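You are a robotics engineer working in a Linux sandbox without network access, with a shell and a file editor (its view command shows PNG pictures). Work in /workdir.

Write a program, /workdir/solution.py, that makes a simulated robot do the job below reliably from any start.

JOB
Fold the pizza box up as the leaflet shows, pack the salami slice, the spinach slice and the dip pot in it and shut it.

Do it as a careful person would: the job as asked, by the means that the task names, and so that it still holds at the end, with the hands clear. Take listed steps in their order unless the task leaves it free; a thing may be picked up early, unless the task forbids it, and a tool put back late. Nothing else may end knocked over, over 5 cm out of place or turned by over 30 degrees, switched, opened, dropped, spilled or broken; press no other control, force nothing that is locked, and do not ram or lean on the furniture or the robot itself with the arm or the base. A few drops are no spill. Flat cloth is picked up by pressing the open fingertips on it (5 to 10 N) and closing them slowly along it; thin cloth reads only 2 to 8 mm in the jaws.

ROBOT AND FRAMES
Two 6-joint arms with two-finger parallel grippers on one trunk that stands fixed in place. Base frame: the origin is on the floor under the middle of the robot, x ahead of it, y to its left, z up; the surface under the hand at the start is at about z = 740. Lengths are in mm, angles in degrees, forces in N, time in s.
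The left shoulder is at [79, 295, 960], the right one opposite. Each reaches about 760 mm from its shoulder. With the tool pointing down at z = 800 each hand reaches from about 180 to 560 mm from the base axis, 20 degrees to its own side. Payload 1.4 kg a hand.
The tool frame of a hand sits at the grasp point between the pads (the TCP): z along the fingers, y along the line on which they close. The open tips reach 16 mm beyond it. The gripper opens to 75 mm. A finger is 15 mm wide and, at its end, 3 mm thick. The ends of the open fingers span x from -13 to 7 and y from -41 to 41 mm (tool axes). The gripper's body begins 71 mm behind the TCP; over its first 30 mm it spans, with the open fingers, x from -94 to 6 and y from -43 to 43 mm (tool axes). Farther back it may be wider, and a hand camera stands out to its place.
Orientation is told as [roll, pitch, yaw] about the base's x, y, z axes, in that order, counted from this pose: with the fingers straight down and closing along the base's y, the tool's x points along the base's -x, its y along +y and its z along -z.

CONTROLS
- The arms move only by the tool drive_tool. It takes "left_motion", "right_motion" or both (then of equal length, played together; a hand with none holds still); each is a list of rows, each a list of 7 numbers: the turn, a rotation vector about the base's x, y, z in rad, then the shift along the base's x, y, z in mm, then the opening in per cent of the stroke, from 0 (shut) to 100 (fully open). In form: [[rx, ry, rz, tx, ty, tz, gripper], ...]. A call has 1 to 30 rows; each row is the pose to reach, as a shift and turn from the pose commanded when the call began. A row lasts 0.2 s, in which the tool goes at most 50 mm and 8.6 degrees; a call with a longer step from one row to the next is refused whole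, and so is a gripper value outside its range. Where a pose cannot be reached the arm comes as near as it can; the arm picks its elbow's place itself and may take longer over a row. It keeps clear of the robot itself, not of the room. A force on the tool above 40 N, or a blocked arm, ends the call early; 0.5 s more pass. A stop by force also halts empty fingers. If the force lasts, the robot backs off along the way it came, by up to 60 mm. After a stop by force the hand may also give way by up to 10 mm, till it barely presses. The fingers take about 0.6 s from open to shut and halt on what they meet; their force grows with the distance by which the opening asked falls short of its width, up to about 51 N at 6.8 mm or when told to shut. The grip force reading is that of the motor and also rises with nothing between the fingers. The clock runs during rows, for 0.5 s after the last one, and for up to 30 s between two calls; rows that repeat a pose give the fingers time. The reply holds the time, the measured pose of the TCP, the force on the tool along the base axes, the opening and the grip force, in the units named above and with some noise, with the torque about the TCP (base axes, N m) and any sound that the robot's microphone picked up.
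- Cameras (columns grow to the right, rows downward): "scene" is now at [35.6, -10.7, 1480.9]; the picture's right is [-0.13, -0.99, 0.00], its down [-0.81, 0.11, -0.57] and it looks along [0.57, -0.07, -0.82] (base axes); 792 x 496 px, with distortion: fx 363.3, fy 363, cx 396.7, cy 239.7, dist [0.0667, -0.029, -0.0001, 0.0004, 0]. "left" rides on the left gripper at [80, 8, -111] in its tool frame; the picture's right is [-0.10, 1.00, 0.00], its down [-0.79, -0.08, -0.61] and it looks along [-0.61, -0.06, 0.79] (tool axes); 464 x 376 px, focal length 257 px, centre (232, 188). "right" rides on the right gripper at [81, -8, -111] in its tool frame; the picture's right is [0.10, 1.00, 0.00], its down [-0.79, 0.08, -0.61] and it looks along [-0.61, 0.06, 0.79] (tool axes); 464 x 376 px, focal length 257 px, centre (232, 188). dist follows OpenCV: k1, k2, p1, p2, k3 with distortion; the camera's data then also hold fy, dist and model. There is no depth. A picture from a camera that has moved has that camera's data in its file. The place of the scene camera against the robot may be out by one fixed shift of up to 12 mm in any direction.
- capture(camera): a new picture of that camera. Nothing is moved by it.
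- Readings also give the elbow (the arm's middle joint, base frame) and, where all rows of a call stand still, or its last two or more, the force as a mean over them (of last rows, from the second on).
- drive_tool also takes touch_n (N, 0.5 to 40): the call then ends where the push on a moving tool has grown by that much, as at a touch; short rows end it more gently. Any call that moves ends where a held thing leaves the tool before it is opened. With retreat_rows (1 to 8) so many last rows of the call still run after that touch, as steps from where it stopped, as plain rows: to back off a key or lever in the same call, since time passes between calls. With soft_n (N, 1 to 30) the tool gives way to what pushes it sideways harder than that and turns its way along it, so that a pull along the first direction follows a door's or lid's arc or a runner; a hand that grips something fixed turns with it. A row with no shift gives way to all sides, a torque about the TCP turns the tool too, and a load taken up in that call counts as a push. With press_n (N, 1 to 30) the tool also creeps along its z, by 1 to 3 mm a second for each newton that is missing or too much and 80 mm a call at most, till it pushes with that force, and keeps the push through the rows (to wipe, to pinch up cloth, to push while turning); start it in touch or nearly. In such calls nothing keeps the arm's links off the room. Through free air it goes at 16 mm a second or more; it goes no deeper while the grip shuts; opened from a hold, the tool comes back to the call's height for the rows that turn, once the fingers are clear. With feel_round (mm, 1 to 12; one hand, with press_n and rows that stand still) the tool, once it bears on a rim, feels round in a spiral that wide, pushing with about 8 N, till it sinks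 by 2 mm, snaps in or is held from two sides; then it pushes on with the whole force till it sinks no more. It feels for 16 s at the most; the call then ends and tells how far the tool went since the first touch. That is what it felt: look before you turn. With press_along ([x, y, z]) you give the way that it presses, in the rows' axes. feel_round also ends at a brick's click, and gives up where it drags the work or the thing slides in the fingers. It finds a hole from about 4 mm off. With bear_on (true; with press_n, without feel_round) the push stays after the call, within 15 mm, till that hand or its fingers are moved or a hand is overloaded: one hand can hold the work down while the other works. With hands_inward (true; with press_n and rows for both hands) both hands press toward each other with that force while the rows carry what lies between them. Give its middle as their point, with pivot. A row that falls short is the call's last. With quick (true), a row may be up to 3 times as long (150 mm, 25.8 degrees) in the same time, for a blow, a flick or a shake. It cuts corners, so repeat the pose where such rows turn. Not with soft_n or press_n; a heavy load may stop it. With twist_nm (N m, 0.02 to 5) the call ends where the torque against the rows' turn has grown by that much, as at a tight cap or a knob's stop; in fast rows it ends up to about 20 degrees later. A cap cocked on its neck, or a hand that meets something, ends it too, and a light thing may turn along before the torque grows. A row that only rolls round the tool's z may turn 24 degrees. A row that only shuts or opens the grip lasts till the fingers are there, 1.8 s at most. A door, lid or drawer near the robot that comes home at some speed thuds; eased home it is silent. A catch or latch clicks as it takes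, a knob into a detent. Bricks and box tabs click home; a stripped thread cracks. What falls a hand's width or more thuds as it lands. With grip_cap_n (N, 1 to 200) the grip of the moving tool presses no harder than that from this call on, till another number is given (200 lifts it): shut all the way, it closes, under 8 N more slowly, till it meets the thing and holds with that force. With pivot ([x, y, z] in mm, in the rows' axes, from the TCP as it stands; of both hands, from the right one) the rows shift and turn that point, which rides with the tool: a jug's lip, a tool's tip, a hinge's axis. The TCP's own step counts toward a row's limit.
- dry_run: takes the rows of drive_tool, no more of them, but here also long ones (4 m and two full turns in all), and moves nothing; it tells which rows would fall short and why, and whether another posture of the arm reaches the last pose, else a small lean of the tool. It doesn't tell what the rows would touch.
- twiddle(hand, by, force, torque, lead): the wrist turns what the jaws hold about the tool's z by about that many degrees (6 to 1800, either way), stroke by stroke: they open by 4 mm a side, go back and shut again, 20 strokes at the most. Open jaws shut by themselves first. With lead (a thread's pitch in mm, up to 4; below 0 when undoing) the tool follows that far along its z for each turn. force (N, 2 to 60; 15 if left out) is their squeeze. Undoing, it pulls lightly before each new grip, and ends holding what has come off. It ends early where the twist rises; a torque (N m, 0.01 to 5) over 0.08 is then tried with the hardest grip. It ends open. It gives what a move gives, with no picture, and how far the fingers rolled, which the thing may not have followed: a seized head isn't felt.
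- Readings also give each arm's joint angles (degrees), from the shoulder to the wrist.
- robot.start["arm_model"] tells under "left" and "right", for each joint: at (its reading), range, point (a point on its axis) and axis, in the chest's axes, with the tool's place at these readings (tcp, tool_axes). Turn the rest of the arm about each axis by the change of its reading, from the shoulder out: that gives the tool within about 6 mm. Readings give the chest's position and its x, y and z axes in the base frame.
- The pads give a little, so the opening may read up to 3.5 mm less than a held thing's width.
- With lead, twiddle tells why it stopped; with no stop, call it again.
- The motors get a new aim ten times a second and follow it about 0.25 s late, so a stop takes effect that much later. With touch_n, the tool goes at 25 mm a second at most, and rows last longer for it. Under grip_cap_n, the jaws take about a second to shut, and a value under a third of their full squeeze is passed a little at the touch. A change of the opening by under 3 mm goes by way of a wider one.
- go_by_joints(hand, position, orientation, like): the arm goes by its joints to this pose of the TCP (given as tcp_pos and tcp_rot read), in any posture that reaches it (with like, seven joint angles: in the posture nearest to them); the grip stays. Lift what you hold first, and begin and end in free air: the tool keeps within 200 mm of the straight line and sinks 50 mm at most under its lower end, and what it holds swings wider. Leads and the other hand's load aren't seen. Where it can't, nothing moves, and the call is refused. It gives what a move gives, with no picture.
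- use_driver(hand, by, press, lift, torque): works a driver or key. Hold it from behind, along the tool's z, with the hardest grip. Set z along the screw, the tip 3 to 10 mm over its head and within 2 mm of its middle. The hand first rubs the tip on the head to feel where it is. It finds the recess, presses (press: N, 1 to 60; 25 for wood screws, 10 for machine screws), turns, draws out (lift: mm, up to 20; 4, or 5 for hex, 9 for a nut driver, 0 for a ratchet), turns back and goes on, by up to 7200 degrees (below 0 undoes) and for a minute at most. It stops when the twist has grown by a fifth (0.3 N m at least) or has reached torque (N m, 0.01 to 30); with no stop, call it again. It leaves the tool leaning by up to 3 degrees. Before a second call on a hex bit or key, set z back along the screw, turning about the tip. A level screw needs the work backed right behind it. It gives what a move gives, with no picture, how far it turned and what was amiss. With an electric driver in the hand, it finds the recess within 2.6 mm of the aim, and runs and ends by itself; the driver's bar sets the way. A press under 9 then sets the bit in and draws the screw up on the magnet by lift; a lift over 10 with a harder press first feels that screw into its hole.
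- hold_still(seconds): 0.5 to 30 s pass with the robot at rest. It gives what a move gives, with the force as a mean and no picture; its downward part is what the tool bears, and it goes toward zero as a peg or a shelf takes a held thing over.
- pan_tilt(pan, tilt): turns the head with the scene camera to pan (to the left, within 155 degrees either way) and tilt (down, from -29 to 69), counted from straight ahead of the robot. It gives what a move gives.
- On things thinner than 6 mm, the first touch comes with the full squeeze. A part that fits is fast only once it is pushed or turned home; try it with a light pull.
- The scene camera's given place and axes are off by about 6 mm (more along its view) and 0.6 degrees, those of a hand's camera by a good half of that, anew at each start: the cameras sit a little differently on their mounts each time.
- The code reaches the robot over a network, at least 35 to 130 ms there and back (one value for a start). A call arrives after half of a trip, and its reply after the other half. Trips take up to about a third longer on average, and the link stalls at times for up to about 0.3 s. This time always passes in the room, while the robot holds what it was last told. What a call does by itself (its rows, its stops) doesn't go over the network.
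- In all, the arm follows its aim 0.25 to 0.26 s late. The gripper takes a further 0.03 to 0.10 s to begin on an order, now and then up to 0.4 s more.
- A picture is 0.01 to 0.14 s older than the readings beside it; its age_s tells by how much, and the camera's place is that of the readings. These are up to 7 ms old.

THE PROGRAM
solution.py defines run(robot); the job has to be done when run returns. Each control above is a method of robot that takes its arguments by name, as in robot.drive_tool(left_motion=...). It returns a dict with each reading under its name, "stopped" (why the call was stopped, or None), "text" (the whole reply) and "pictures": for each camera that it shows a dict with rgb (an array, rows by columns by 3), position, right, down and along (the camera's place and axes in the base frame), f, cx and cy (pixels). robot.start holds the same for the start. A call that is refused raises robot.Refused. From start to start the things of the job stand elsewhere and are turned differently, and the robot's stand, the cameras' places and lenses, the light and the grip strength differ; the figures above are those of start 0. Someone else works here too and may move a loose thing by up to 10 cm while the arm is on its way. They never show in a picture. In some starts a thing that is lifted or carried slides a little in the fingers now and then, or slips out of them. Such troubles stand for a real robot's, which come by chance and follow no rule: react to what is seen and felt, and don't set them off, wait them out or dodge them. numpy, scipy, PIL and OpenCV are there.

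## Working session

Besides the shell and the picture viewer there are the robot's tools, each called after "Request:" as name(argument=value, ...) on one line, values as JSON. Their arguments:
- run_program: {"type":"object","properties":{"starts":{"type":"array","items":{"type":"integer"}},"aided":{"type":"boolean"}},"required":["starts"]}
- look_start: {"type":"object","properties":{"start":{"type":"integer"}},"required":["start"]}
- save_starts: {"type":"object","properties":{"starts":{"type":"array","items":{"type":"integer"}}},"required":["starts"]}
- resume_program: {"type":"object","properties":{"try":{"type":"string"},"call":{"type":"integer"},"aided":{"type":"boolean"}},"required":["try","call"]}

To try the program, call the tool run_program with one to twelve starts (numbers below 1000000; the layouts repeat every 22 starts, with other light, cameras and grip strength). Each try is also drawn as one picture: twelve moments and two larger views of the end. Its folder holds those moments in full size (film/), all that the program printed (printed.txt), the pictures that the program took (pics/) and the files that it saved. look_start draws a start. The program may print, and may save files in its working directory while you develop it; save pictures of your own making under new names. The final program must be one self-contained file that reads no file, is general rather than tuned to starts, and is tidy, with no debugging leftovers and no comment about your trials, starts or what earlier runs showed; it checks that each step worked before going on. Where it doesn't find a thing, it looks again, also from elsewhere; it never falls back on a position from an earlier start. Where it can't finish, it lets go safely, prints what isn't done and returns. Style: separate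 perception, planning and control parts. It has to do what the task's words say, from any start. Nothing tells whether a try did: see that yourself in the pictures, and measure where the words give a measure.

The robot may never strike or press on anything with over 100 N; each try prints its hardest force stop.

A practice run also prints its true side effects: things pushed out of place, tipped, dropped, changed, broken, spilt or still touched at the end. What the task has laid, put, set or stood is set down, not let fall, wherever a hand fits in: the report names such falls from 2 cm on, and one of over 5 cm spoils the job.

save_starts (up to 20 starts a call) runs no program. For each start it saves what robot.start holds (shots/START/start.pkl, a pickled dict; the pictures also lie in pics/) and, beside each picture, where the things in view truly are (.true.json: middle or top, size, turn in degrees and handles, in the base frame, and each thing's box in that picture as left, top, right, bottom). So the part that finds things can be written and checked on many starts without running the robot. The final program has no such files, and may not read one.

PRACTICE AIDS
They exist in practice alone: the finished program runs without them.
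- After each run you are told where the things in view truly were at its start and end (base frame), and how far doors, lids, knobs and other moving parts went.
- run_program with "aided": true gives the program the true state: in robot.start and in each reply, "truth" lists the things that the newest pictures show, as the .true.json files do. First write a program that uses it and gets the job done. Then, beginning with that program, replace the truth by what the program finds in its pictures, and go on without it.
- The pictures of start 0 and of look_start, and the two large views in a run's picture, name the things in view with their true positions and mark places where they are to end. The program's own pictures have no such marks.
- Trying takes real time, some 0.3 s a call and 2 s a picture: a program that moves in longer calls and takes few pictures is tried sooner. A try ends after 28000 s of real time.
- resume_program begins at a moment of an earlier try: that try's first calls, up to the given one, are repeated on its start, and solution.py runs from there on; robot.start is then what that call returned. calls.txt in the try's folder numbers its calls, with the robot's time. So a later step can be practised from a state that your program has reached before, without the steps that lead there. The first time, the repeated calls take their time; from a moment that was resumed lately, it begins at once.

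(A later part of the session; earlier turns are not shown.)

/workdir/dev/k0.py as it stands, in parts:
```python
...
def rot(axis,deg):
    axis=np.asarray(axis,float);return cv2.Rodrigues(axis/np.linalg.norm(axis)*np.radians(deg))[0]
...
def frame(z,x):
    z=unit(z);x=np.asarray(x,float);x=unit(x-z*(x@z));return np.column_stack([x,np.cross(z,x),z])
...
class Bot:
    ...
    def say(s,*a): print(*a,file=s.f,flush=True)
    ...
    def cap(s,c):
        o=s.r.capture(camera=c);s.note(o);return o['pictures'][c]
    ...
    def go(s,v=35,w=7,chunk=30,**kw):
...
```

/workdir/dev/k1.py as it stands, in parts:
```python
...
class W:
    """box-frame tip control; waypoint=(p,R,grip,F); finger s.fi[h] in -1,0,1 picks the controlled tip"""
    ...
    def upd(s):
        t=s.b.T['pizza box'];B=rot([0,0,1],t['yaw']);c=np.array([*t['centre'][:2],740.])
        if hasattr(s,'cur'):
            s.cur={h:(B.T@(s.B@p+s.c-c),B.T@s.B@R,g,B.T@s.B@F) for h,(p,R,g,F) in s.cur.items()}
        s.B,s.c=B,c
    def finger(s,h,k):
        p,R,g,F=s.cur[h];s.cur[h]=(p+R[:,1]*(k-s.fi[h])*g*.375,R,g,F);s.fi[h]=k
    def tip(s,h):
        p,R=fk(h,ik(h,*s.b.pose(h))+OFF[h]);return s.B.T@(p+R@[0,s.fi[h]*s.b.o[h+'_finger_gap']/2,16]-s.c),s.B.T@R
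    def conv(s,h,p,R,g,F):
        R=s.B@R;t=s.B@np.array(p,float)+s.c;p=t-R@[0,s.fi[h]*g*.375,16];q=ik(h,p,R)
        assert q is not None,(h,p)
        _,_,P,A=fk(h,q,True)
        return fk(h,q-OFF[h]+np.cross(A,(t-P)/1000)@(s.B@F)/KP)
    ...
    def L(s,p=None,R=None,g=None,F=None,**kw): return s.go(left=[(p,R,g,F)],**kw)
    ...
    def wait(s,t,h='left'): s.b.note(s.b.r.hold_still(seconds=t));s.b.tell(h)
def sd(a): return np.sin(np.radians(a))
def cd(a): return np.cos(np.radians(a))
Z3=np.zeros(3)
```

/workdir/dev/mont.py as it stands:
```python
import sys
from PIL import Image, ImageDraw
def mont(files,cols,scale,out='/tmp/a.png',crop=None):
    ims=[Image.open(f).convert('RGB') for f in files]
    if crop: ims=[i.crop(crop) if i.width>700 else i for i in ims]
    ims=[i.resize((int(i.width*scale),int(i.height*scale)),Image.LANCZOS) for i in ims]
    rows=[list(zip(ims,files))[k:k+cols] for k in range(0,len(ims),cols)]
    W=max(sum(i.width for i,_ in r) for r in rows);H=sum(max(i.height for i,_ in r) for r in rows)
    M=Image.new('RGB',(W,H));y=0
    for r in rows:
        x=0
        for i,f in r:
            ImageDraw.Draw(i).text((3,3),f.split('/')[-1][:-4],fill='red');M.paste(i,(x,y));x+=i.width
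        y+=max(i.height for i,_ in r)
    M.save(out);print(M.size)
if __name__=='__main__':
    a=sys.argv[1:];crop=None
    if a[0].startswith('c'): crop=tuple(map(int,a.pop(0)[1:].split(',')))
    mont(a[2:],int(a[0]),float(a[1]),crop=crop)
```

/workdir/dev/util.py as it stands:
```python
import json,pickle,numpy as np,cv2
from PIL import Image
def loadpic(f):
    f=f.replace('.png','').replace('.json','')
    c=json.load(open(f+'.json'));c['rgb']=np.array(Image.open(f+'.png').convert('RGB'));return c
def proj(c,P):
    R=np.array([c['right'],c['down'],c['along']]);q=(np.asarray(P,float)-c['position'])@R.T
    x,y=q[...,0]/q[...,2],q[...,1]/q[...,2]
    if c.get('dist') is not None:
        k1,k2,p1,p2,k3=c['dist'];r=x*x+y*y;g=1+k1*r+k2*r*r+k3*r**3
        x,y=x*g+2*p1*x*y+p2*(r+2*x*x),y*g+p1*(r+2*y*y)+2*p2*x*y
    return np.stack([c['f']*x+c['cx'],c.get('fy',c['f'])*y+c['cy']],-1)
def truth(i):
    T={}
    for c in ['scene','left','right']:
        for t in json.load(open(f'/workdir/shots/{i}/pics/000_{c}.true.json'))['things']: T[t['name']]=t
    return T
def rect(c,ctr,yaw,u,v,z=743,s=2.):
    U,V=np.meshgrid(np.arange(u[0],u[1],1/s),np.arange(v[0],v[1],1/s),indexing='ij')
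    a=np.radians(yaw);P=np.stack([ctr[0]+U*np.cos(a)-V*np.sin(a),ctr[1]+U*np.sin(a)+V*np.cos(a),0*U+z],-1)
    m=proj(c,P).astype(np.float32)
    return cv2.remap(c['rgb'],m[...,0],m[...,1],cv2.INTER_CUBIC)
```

```bash
cd /workdir/dev; cat > e7.py <<'E'
def main(b):
    w=W(b)
    def Rl(lean): return rot([0,1,0],-lean)@frame([0,-.25,-1],[0,1,0])
    w.go(left=[([115,0,80],Rl(-4),100)],right=[([-250,-150,220],frame([.4,0,-1],[-1,0,0]),0)])
    w.finger('left',1)
    w.go(left=[([152,0,15],),([152,0,-1],)],v=15);b.cap('left')
    w.L([137,0,-1],g=76,v=3);w.upd()
    w.L(R=Rl(-3),F=[0,0,-15],v=8);b.cap('left')
    b.go(left=[(None,None,0)],grip_cap_n=15);b.cap('left')
    def swing(leans,F):
        g=b.o['left_finger_gap']/.75;w.fi['left']=-1;p=w.tip('left')[0];p[2]=3
        for ls in leans:
            b.go(left=[(*w.conv('left',p,Rl(l),g,np.array([0,0,-F])),0) for l in ls],w=5);b.say('  lean',ls[-1],w.tip('left')[0].round(1),b.o['left_ft_torque'])
        w.cur['left']=(p,Rl(ls[-1]),g,Z3)
    swing([[5,10,15],[20,25],[30,35],[40,45]],15);b.cap('left')
    w.L(g=100,F=[0,0,-3]);w.wait(3);w.upd()
    w.go(left=[([84,0,3],Rl(l),100,[0,0,-3]) for l in (35,25,15,5,0)])
    w.L(F=[0,0,-12],g=80);b.go(left=[(None,None,0)],grip_cap_n=12);b.cap('left')
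    swing([[5,10,15],[20,25,30],[35,40,45]],12);b.cap('left')
    w.L(g=100,F=[0,0,-3]);w.wait(3);w.upd()
    w.go(left=[([84,0,3],Rl(l),100,[0,0,-3]) for l in (35,25,15,5,0)])
    w.L(F=[0,0,-8],grip_cap_n=200)
    w.go(left=[([88,0,3],None,g) for g in range(90,-1,-10)]);b.cap('left')
    for top in (0,15,30,45):
        w.go(left=[([88,0,3],Rl(l),0,[0,0,-5]) for l in np.linspace(0,top,5)]);w.wait(1)
        w.go(left=[([88,0,3],Rl(0),0),(None,None,50),(None,None,50)]);w.L([75,0,6],F=Z3);w.wait(5);w.L([88,0,4],g=0)
    w.L([75,0,6],g=50);w.wait(30)
E
cat k0.py k1.py e7.py > ../solution.py; python3 mock.py 2
```

```text
mock done
```

Request:
run_program(starts=[2], aided=true)

```text
start 2: the program ran to its end; ended at 129 s after 55 calls; force stops 0; side effects: none; picture: runs/013_start2/film.png
truly, at the start (base frame, mm): pizza box middle [393.0, 113.0, 741.0], turned 47.0 degrees; salami slice middle [577.0, -106.0, 760.0], turned -117.0 degrees; pizza box inside top [391.0, 114.0, 743.0], turned 47.0 degrees; spinach slice middle [655.0, -151.0, 760.0], turned -123.0 degrees; dip pot middle [734.0, -191.0, 762.0], turned -110.0 degrees; pizza box left front ear middle [402.0, -56.0, 741.0], turned to -0.0 degrees (shut 90.0, open 0.0); pizza box left back ear middle [225.0, 111.0, 741.0], turned to 0.0 degrees (shut 90.0, open 0.0); pizza box left side middle [313.0, 28.0, 741.0], turned to 0.0 degrees (shut 90.0, open 0.0); pizza box back wall middle [304.0, 196.0, 741.0], turned to -0.0 degrees (shut 90.0, open 0.0); pizza box left lid wing middle [144.0, 200.0, 741.0], turned to 0.0 degrees (shut 90.0, open 0.0); pizza box inner wall middle [521.0, -8.0, 741.0], turned to 0.0 degrees (shut 90.0, open 0.0); pizza box wall top middle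 [501.0, 10.0, 741.0], turned to -0.0 degrees (shut 90.0, open 0.0); pizza box front wall middle [481.0, 30.0, 741.0], turned to -0.0 degrees (shut 90.0, open 0.0); pizza box lid middle [220.0, 275.0, 741.0], turned to 0.0 degrees (shut 90.0, open 0.0); pizza box right back ear middle [384.0, 280.0, 741.0], turned to 0.0 degrees (shut 90.0, open 0.0); pizza box right side middle [472.0, 197.0, 741.0], turned to 0.0 degrees (shut 90.0, open 0.0)
truly, at the end (base frame, mm): pizza box middle [393.0, 102.0, 742.0], turned 46.0 degrees; salami slice middle [577.0, -106.0, 760.0], turned -117.0 degrees; pizza box inside top [392.0, 103.0, 743.0], turned 46.0 degrees; spinach slice middle [655.0, -151.0, 760.0], turned -123.0 degrees; dip pot middle [734.0, -191.0, 762.0], turned -110.0 degrees; pizza box right side middle [463.0, 172.0, 765.0], turned to 73.1 degrees (shut 90.0, open 0.0); pizza box right back ear middle [376.0, 257.0, 765.0], turned to 0.0 degrees (shut 90.0, open 0.0); pizza box right front ear middle [550.0, 86.0, 765.0], turned to 0.0 degrees (shut 90.0, open 0.0); pizza box back wall middle [307.0, 187.0, 742.0], turned to -0.0 degrees (shut 90.0, open 0.0); pizza box front wall middle [480.0, 17.0, 742.0], turned to 0.0 degrees (shut 90.0, open 0.0); pizza box wall top middle [500.0, -3.0, 742.0], turned to 0.0 degrees (shut 90.0, open 0.0); pizza box left side middle [312.0, 19.0, 742.0], turned to 0.2 degrees (shut 90.0, open 0.0); pizza box inner wall middle [519.0, -22.0, 742.0], turned to 0.0 degrees (shut 90.0, open 0.0); pizza box leaflet middle [605.0, 340.0, 873.0], turned -40.0 degrees; pizza box right lid wing middle [296.0, 346.0, 742.0], turned to 0.0 degrees (shut 90.0, open 0.0); pizza box left back ear middle [226.0, 104.0, 742.0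], turned to 0.2 degrees (shut 90.0, open 0.0)
truly, parts that move: pizza box left front ear turns from 90 (shut) to 0 (open) degrees: -0 at the start, -0 to 0.2 on the way, 0.2 at the end; pizza box left back ear turns from 90 (shut) to 0 (open) degrees: 0 at the start, 0 to 0.2 on the way, 0.2 at the end; pizza box left side turns from 90 (shut) to 0 (open) degrees: 0 at the start, 0 to 0.2 on the way, 0.2 at the end; pizza box back wall turns from 90 (shut) to 0 (open) degrees: -0 at the start, -0 to 0.8 on the way, -0 at the end; pizza box left lid wing turns from 90 (shut) to 0 (open) degrees: 0 at the start, 0 to 0 on the way, 0 at the end; pizza box inner wall turns from 90 (shut) to 0 (open) degrees: 0 at the start, 0 to 0 on the way, 0 at the end; pizza box wall top turns from 90 (shut) to 0 (open) degrees: -0 at the start, -0 to -0 on the way, 0 at the end; pizza box front wall turns from 90 (shut) to 0 (open) degrees: -0 at the start, -0 to 0.3 on the way, 0 at the end
```

```bash
cd /workdir; dev/lg; R=$(ls -d runs/* | tail -1); python3 dev/mont.py 4 .8 $(ls $R/pics/*.png | grep -v 000_ | grep -v scene)
```

```text
1 l F [-5,1,0] g 75.1 | [393,113,741] 47 0 
1 r F [2,1,0] g 0 |  cmd [115,0,80] tip [113.8,0.7,81.4] cmd [-250,-150,220] tip [-250.3,-149.9,220.2]
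2 l F [-3,0,1] g 75.1 |  cmd [152,0,-1] tip [153.1,0,2.2]
4 l F [0,0,1] g 57.1 | [392,112,742] 47 0  cmd [137,0,-1] tip [139.5,-0.1,0]
5 l F [2,0,15] g 57.1 | [392,112,741] 47 0  cmd [138,0,-1] tip [139.8,1.5,-1.9]
7 l F [1,2,13] g 47.6 | 
9 l F [3,0,13] g 46.1 | rs=18
  lean 15 [92.   1.8  1.8] [-0.32,0.31,0]
10 l F [2,0,14] g 44.1 | rs=27
  lean 25 [92.8  1.9  2.4] [-0.3,0.32,0.05]
11 l F [2,1,13] g 44.1 | rs=37
  lean 35 [91.8  1.9  3. ] [-0.27,0.28,-0.08]
12 l F [1,2,14] g 44.1 | rs=47
  lean 45 [91.2  1.8  3.2] [-0.3,0.23,0.05]
14 l F [0,-1,2] g 74.8 | [391,112,741] 47 0 rs=19 cmd [91,1,3] tip [92.8,1.6,4.3]
15 l F [2,0,2] g 74.8 | rs=19
16 l F [-2,0,1] g 75.1 | [386,108,741] 46 0 rs=19 cmd [84,0,3] tip [86.8,0.9,2.6]
17 l F [-1,2,10] g 65.5 | [387,109,741] 46 0 rs=19 cmd [84,0,3] tip [87.6,1.5,1.2]
18 l F [-1,-1,10] g 45.8 | [389,111,741] 46 0 rs=19
20 l F [3,0,11] g 44.7 | rs=34
  lean 15 [90.5  2.3  2.3] [-0.19,0.24,0.04]
21 l F [-1,0,12] g 44.1 | rs=49
  lean 30 [89.7  2.5  2.6] [-0.31,0.22,0]
22 l F [-1,0,13] g 42.9 | rs=64
  lean 45 [89.8  2.9  3.8] [-0.23,0.2,0.1]
24 l F [-2,0,2] g 74.5 | [389,112,741] 46 0 rs=30 cmd [92,2,3] tip [93.4,2.5,4.5]
25 l F [0,-1,3] g 74.5 | rs=30
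26 l F [-5,1,4] g 74.8 | [385,109,741] 46 0 rs=30 cmd [84,0,3] tip [88.2,1.1,2.1]
27 l F [1,-1,7] g 74.8 | rs=30 cmd [84,0,3] tip [87.9,1.6,1.7]
28 l F [0,3,18] g 2.6 | [389,111,741] 46 0 rs=88 cmd [88,0,3] tip [90.7,1.6,22.5]
30 l F [-3,2,15] g 2.6 | rs=88 cmd [88,0,3] tip [90.6,1.3,22.6]
31 l F [-4,3,15] g 2.6 | rs=89
32 l F [-2,0,4] g 37.7 | [382,103,741] 45 0 bw=1 l=-1 rs=49 cmd [88,0,3] tip [81.1,5,2]
33 l F [-3,2,0] g 37.7 | bw=1 l=-1 rs=49 cmd [75,0,6] tip [76.5,1.1,2.9]
34 l F [0,0,-1] g 37.7 | bw=1 l=-1 rs=49
35 l F [1,-1,2] g 2 | [392,107,742] 46 0 l=-1 rs=90 cmd [88,0,4] tip [89.9,-2.7,8.7]
36 l F [0,1,8] g 2 | [392,107,741] 46 0 l=-1 rs=104 cmd [88,0,3] tip [87.4,-2,7.5]
37 l F [0,0,8] g 2 | l=-1 rs=104
38 l F [-1,-1,2] g 37.1 | [390,106,741] 45 0 rs=57 cmd [88,0,3] tip [84.5,1.3,2.3]
39 l F [5,0,-2] g 37.1 | [387,105,741] 45 0 rs=57 cmd [75,0,6] tip [75.5,2.5,3.9]
40 l F [1,0,-1] g 37.1 | rs=57
41 l F [3,0,1] g 2 | [390,104,741] 46 0 rs=89 cmd [88,0,4] tip [86.5,0.8,6.1]
42 l F [1,-1,5] g 2 | [391,103,741] 46 0 rs=118 cmd [88,0,3] tip [83.3,0.1,5.1]
43 l F [0,1,8] g 2 | rs=118
44 l F [-2,-1,3] g 37.1 | [392,102,741] 46 0 rs=65 cmd [88,0,3] tip [82.3,0.7,2]
45 l F [0,0,-1] g 37.1 | rs=65 cmd [75,0,6] tip [74.3,-0.8,3.1]
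46 l F [0,1,0] g 37.1 | rs=65
47 l F [1,0,0] g 2 | [392,101,742] 46 0 rs=90 cmd [88,0,4] tip [86,-1.8,4.5]
48 l F [-1,-1,12] g 2.3 | [391,101,741] 46 0 rs=131 cmd [88,0,3] tip [82.1,-0.2,3.6]
49 l F [0,-1,12] g 2.3 | rs=131
50 l F [-1,0,5] g 37.1 | [393,102,741] 46 0 rs=73 cmd [88,0,3] tip [84.1,0.2,2.1]
51 l F [1,1,-2] g 37.1 | rs=73 cmd [75,0,6] tip [75,1.1,3.3]
52 l F [1,1,0] g 37.1 | rs=73
53 l F [1,0,0] g 2 | [394,102,742] 45 0 rs=89 cmd [88,0,4] tip [87.3,0.5,3.6]
54 l F [-2,0,-1] g 37.1 | [393,102,742] 46 0 rs=73 cmd [75,0,6] tip [73.6,1.9,4.9]
55 l F [-1,0,1] g 37.1 | rs=73

(1484, 600)
```

View /tmp/a.png

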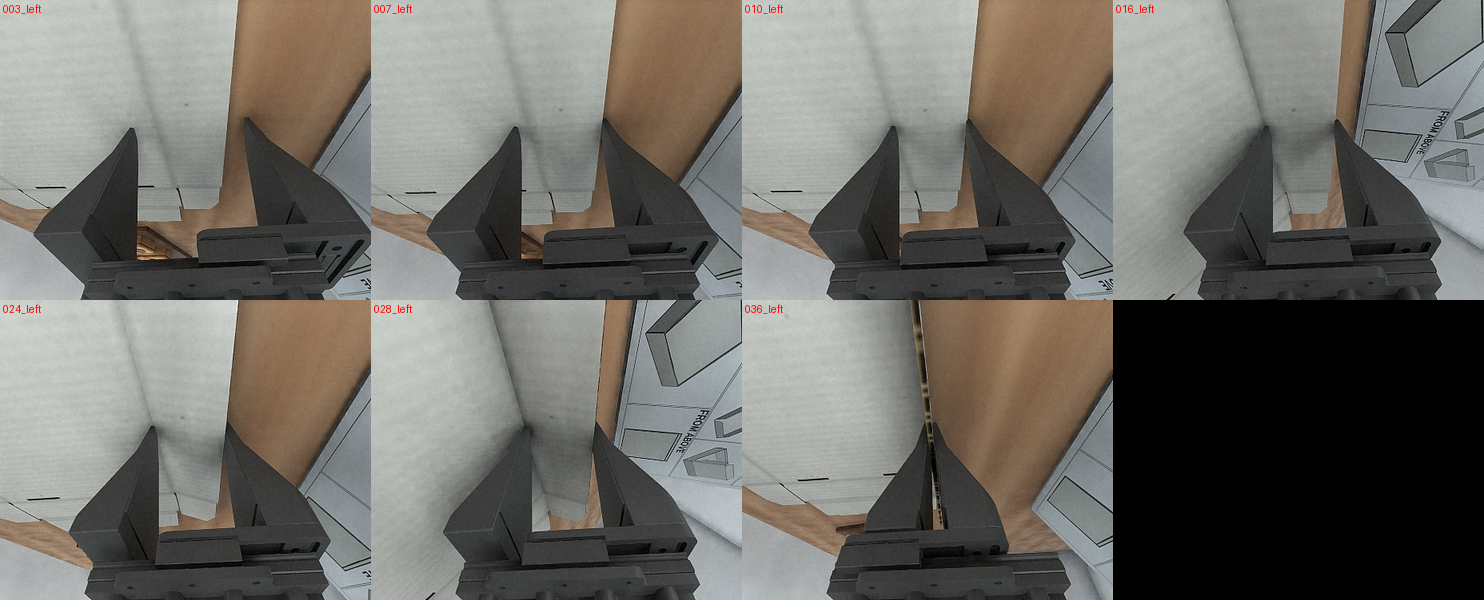

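```bash
cd /workdir/dev; cat > k2.py <<'E'
UP=np.array([0,0,1.])
def flap(w,h,o,e,a,L,final,tilt=0,first=52,cap=15):
    b=w.b;o=np.array([*o,0.]);e=np.array([*e,0.]);a=np.array([*a,0.])
    Rl=lambda l:rot(np.cross(e,UP),l)@frame(-UP*cd(tilt)-a*sd(tilt),a)
    P=lambda x,z:o+e*x+UP*z
    out=1 if Rl(0)[:,1]@e>0 else -1;G=lambda mm:mm/.75
    go=lambda way,**k:w.go(**{h:way},**k)
    w.finger(h,out)
    go([(P(L+10,75),Rl(-4),G(L+12),Z3)]);go([(P(L+10,12),),(P(L+10,-1),)],v=15)
    go([(P(L-4,-1),None,G(L+7))],v=3);w.upd()
    go([(None,Rl(-3),None,-15*UP)],v=8)
    b.go(**{h:[(None,None,0)]},grip_cap_n=cap)
    g=b.o[h+'_finger_gap']/.75;w.fi[h]=-out;p=w.tip(h)[0];p[2]=3
    b.go(**{h:[(*w.conv(h,p,Rl(l),g,-15*UP),0) for l in np.linspace(2,first,11)]},w=6);w.cur[h]=(p,Rl(first),g,Z3)
    go([(None,None,G(L+14),-4*UP)],grip_cap_n=200)
    go([(p,Rl(l),None,-4*UP) for l in np.linspace(first,0,9)]);w.upd()
    t0=.64*(first+2-16);s=L*sd(t0)-1
    # fork: the edge sticks on the outer pad, the jaws shut
    w.finger(h,out);way=[]
    for t,gg in zip(np.linspace(t0,90,9),np.linspace(0,0,9)):
        way.append((P(L*cd(t)+1.5*sd(t),L*sd(t)+1.5-s),None,G(max(0,s/np.tan(np.radians(t))-2)),-4*UP))
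    go(way+[way[-1]]*2)
    r=L-s
    go([(P(r*cd(t),r*sd(t)+1.5),Rl(t-90),0,-4*UP) for t in np.linspace(95,138,9)])
    t1=.64*(138-16)
    go([(P(r*cd(t),r*sd(t)+1.5),Rl(t-90),0,-2*UP) for t in np.linspace(135,t1+4,9)]+[(None,None,G(20),Z3)]*2)
    w.upd();t1=76
    # press over: inner tip pins the floor, outer finger lays the panel down
    d=L+7;s=12;r=L-s
    def st(t):
        E=np.array([L*cd(t)+1.5*sd(t)+d,L*sd(t)-1.5*cd(t)-1.5]);n=np.linalg.norm(E);l=np.degrees(np.arctan2(E[1],E[0])-np.arcsin(min(1,s/n)))
        if t<90+l: return l,np.sqrt(n*n-s*s)
        E=np.array([r*cd(t)+1.5*sd(t)+d,r*sd(t)-1.5*cd(t)-1.5]);return np.degrees(np.arctan2(E[1],E[0])),np.linalg.norm(E)
    w.finger(h,-out);l,g=st(t1)
    go([(P(-d,10),Rl(l),100),(P(-d,3),),(None,None,None,-15*UP)],v=10)
    way=[]
    for t in np.linspace(t1,final,12):
        l,g=st(t);f=430/r*np.clip((t-t1)/60,0,1);way.append((P(-d,3),Rl(l),G(min(75,g-f*sd(t-l)/7.5)),-(15+max(0,-f*cd(t))*.5)*UP))
    go(way+way[-1:]);b.cap(h)
    go(way[::-2]+[(None,None,100),(None,None,None,Z3)])
    go([(P(-d,70),)]);w.upd();w.finger(h,0)
def hold(w,h,p,R,F=12,g=0):
    w.finger(h,0);w.go(**{h:[([*p[:2],p[2]+70],R,g,Z3)]});w.go(**{h:[([*p[:2],p[2]+12],),(p,),(None,None,None,-F*UP)]},v=12);w.upd()
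def unhold(w,h):
    w.go(**{h:[(None,None,None,Z3),(w.cur[h][0]+70*UP,)]},v=15)
def ear(w,h,su,sv,final,tilt=0,r=42,z=20):
    b=w.b;o=np.array([91.5*su,93.5*sv,z]);U=np.array([su,0,0.]);V=np.array([0,sv,0.])
    R=frame(-UP*cd(tilt)+V*sd(tilt),-V);go=lambda way,**k:w.go(**{h:way},**k)
    w.finger(h,-1 if R[:,1]@U>0 else 1)
    def at(t,f=2.5):
        n=-U*cd(t)-V*sd(t);p=o+r*(V*cd(t)-U*sd(t))-n*1.5+V*6
        gap=-(p-o)@U+1.5+np.interp(t,[90,135],[20,0]) if t>90 else 65
        return (p,R,gap/.75,n*f*np.interp(t,[0,15,120,140],[0,1,1,.4]))
    p=at(0)[0]+U*25
    go([(p+60*UP,R,65/.75,Z3)]);go([(p,)],v=20)
    for ts in ([0,15,30,45],[60,75,90],[100,110,120],[130,138,146,final,final]):
        go([at(t) for t in ts],v=12);b.cap(h)
    go([at(t,0) for t in (140,120,100,80,70)]+[(at(70)[0]+60*UP,)],v=15);w.upd();w.finger(h,0)
E
cat > e8.py <<'E'
def main(b):
    w=W(b)
    w.go(right=[([-250,-150,220],frame([.4,0,-1],[-1,0,0]),0)])
    flap(w,'left',(91.5,0),(1,0),(0,1),49.5,156,tilt=5)
    flap(w,'left',(-91.5,0),(-1,0),(0,1),49.5,156,tilt=0)
    b.cap('scene');w.L([100,-100,100],frame([0,-.4,-1],[0,1,0]))
    hold(w,'right',[-40,40,3],frame([.3,0,-1],[-1,0,0]))
    ear(w,'left',1,-1,158,tilt=18)
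    b.cap('scene')
E
cat k0.py k1.py k2.py e8.py > ../solution.py; python3 mock.py 2
```

```text
Traceback (most recent call last):
  File "/workdir/dev/mock.py", line 42, in <module>
    try: runpy.run_path('/workdir/solution.py')['run'](Mock(st))
         ~~~~~~~~~~~~~~~~~~~~~~~~~~~~~~~~~~~~~~~~~~~~~^^^^^^^^^^
  File "/workdir/solution.py", line 97, in run
    try: main(b)
         ~~~~^^^
  File "/workdir/solution.py", line 204, in main
    ear(w,'left',1,-1,158,tilt=18)
    ~~~^^^^^^^^^^^^^^^^^^^^^^^^^^^
  File "/workdir/solution.py", line 193, in ear
    go([(p+60*UP,R,65/.75,Z3)]);go([(p,)],v=20)
    ~~^^^^^^^^^^^^^^^^^^^^^^^^^
  File "/workdir/solution.py", line 186, in <lambda>
    R=frame(-UP*cd(tilt)+V*sd(tilt),-V);go=lambda way,**k:w.go(**{h:way},**k)
                                                          ~~~~^^^^^^^^^^^^^^^
  File "/workdir/solution.py", line 127, in go
    s.cur[h]=tuple(c if n is None else np.array(n,float) for c,n in zip(s.cur[h],wp));way.append((*s.conv(h,*s.cur[h]),float(s.cur[h][2])))
                                                                                                   ~~~~~~^^^^^^^^^^^^^
  File "/workdir/solution.py", line 118, in conv
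    assert q is not None,(h,p)
           ^^^^^^^^^^^^^
AssertionError: ('left', array([595.51129041, 129.93794948, 835.21690426]))
```

```bash
cd /workdir; ls; ls dev; cat dev/k0.py
```

```text
dev
pics
runs
shots
solution.py
start0
cal0.py
col0.py
e1.py
e2.py
e3.py
e4.py
e5.py
e6.py
e7.py
e8.py
fit0.py
k0.py
k1.py
k2.py
lg
mock.py
mont.py
util.py
import numpy as np, cv2, pickle, time
from scipy.spatial.transform import Rotation as Ro
HANDS=('left','right')
SIDE={'left':1.,'right':-1.}
R0=np.diag([-1.,1,-1])
def Rt(rpy): return Ro.from_euler('xyz',rpy,degrees=True).as_matrix()@R0
def rpy(R): return Ro.from_matrix(R@R0).as_euler('xyz',degrees=True)
def rot(axis,deg):
    axis=np.asarray(axis,float);return cv2.Rodrigues(axis/np.linalg.norm(axis)*np.radians(deg))[0]
def unit(v):
    v=np.asarray(v,float);return v/np.linalg.norm(v)
def frame(z,x):
    z=unit(z);x=np.asarray(x,float);x=unit(x-z*(x@z));return np.column_stack([x,np.cross(z,x),z])
LO=np.array([-148,-88,2,-88,2,-118.]);HI=np.array([173,118,175,88,178,118.])
L1,L2,BEND,L3,L4,CRANK=264.,252.24,13.76,74.1,166.3,43.9
def fk(h,q,full=False):
    s=SIDE[h];R=rot([0,0,1],-s*q[0]);p=np.array([60,300*s,960.]);P=[p];A=[np.array([0,0,-s])]
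    p=p+R[:,0]*20;P.append(p);A+=[R[:,1]]*3
    R=R@rot([0,1,0],q[1]);p=p+R[:,2]*L1;P.append(p)
    R=R@rot([0,1,0],q[2]);p=p+R@np.array([-60,0,245.]);P.append(p)
    R=R@rot([0,1,0],q[3]);p=p+R[:,2]*L3;P.append(p);A.append(-s*R[:,0])
    R=R@rot([1,0,0],-s*(q[4]-90));P.append(p);A.append(-s*R[:,2])
    R=R@rot([0,0,1],-s*q[5]);p=p+R@np.array([CRANK,0,L4])
    return (p,R,np.array(P),np.array(A)) if full else (p,R)
def ik(h,p,R):
    s=SIDE[h];w=np.asarray(p)-R@np.array([CRANK,0,L4])-[60,300*s,960]
    az=np.degrees(np.arctan2(w[1],w[0]));M=rot([0,0,1],-az)@R
    z=M[:,2];ph=np.degrees(np.arctan2(z[0],z[2]))%360
    q5=90+s*np.degrees(np.arcsin(z[1]))
    N=(rot([0,1,0],ph)@rot([1,0,0],-s*(q5-90))).T@M
    q6=-s*np.degrees(np.arctan2(N[1,0],N[0,0]))
    r=np.hypot(w[0],w[1])-20-L3*np.sin(np.radians(ph));hh=w[2]-L3*np.cos(np.radians(ph))
    c=(r*r+hh*hh-L1**2-L2**2)/(2*L1*L2)
    if abs(c)>1: return None
    e=np.arccos(c);q2=np.degrees(np.arctan2(r,hh)-np.arctan2(L2*np.sin(e),L1+L2*np.cos(e)));q3=np.degrees(e)+BEND
    return np.array([-s*az,q2,q3,ph-q2-q3,q5,q6])
def margin(h,p,R):
    q=ik(h,p,R)
    return -99 if q is None else min(np.min(q-LO),np.min(HI-q),q[2]-BEND-8)
class Bot:
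    def __init__(s,robot):
        s.r=robot;s.o=robot.start;s.log=[];s.f=open('log.txt','w')
        s.cmd={h:s.pose(h) for h in HANDS};s.g={h:min(100,s.o[h+'_finger_gap']/.75) for h in HANDS}
        s.g={h:(0 if g<2 else g) for h,g in s.g.items()}
        s.n=0;s.T={};s.note(s.o,0)
    def say(s,*a): print(*a,file=s.f,flush=True)
    def pose(s,h): return np.array(s.o[h+'_tcp_pos']),Rt(s.o[h+'_tcp_rot'])
    def note(s,o,k=1):
        s.n+=k
        if 'left_tcp_pos' in o: s.o=o
        for t in o.get('truth') or []: s.T[t['name'].replace('pizza box ','')]=t
        s.log.append(dict(n=s.n,o={k:v for k,v in o.items() if k!='text'},cmd=dict(s.cmd),last=None if s.o is o else {k:v for k,v in s.o.items() if k not in('text','pictures')}))
    def save(s): pickle.dump(s.log,open('log.pkl','wb'))
    def cap(s,c):
        o=s.r.capture(camera=c);s.note(o);return o['pictures'][c]
    def rows(s,h,way,v,w):
        p0,r0=s.cmd[h];g0=s.g[h];out=[]
        for p,R,*g in way:
            p=np.array(p0 if p is None else p,float);R=r0 if R is None else R;g=g[0] if g else g0
            rv=Ro.from_matrix(R@r0.T).as_rotvec()
            n=int(max(np.linalg.norm(p-p0)/v,np.degrees(np.linalg.norm(rv))/w)-1e-6)+1
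            for k in range(1,n+1): out.append((p0+(p-p0)*k/n,Ro.from_rotvec(rv*k/n).as_matrix()@r0,g0+(g-g0)*k/n))
            p0,r0,g0=p,R,g
        return out
    def go(s,v=35,w=7,chunk=30,**kw):
        rows={h:s.rows(h,kw.pop(h),v,w) for h in HANDS if h in kw}
        n=max(map(len,rows.values()))
        for h,r in rows.items():
            r+=[r[-1]]*(n-len(r))
            m=min(margin(h,p,R) for p,R,g in r)
            if m<0: s.say('UNREACHABLE',h,m,[np.round(ik(h,p,R)) if ik(h,p,R) is not None else None for p,R,g in r if margin(h,p,R)<0][:2])
        for k in range(0,n,chunk):
            a={}
            for h,r in rows.items():
                p0,r0=s.cmd[h];c=r[k:k+chunk]
                a[h+'_motion']=[[*map(float,Ro.from_matrix(R@r0.T).as_rotvec()),*map(float,p-p0),float(np.clip(g,0,100))] for p,R,g in c]
                s.cmd[h]=c[-1][:2];s.g[h]=c[-1][2]
            o=s.r.drive_tool(**a,**kw);s.note(o)
            for h in rows: s.tell(h)
            if 'out of reach' in o['text']: raise SystemExit('reach')
            if o['stopped']:
                s.say('STOP',o['stopped'])
                for h in rows: s.cmd[h]=s.pose(h)
                break
        return o
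    def joint(s,h,p,R):
        q=ik(h,p,R);o=s.r.go_by_joints(hand=h,position=list(map(float,p)),orientation=list(map(float,rpy(R))),like=list(map(float,np.insert(q,2,0))))
        s.cmd[h]=(np.array(p,float),R);s.note(o);s.tell(h);return o
    def tell(s,h):
        o=s.o;p,R=s.pose(h);f=lambda v,d=1:np.round(v,d).tolist()
        ex=[l for l in o['text'].split('\n') if not l.startswith(('left_','right_','clock','chest','head','left joints','right joints'))]
        ang=' '.join(f"{''.join(w[0] for w in k.split())}={t['now']:.0f}" for k,t in s.T.items() if abs(t.get('now',0))>.6)
        b=s.T.get('pizza box',{})
        s.say(s.n,h[0],'F',f(o[h+'_wrist_force'],0),'g',o[h+'_finger_gap'],'|',b.get('centre'),b.get('yaw'),b.get('tilt'),ang,*ex)
def run(robot):
    b=Bot(robot)
    try: main(b)
    except SystemExit as e: b.say('EXIT',e)
    finally: b.save()
```

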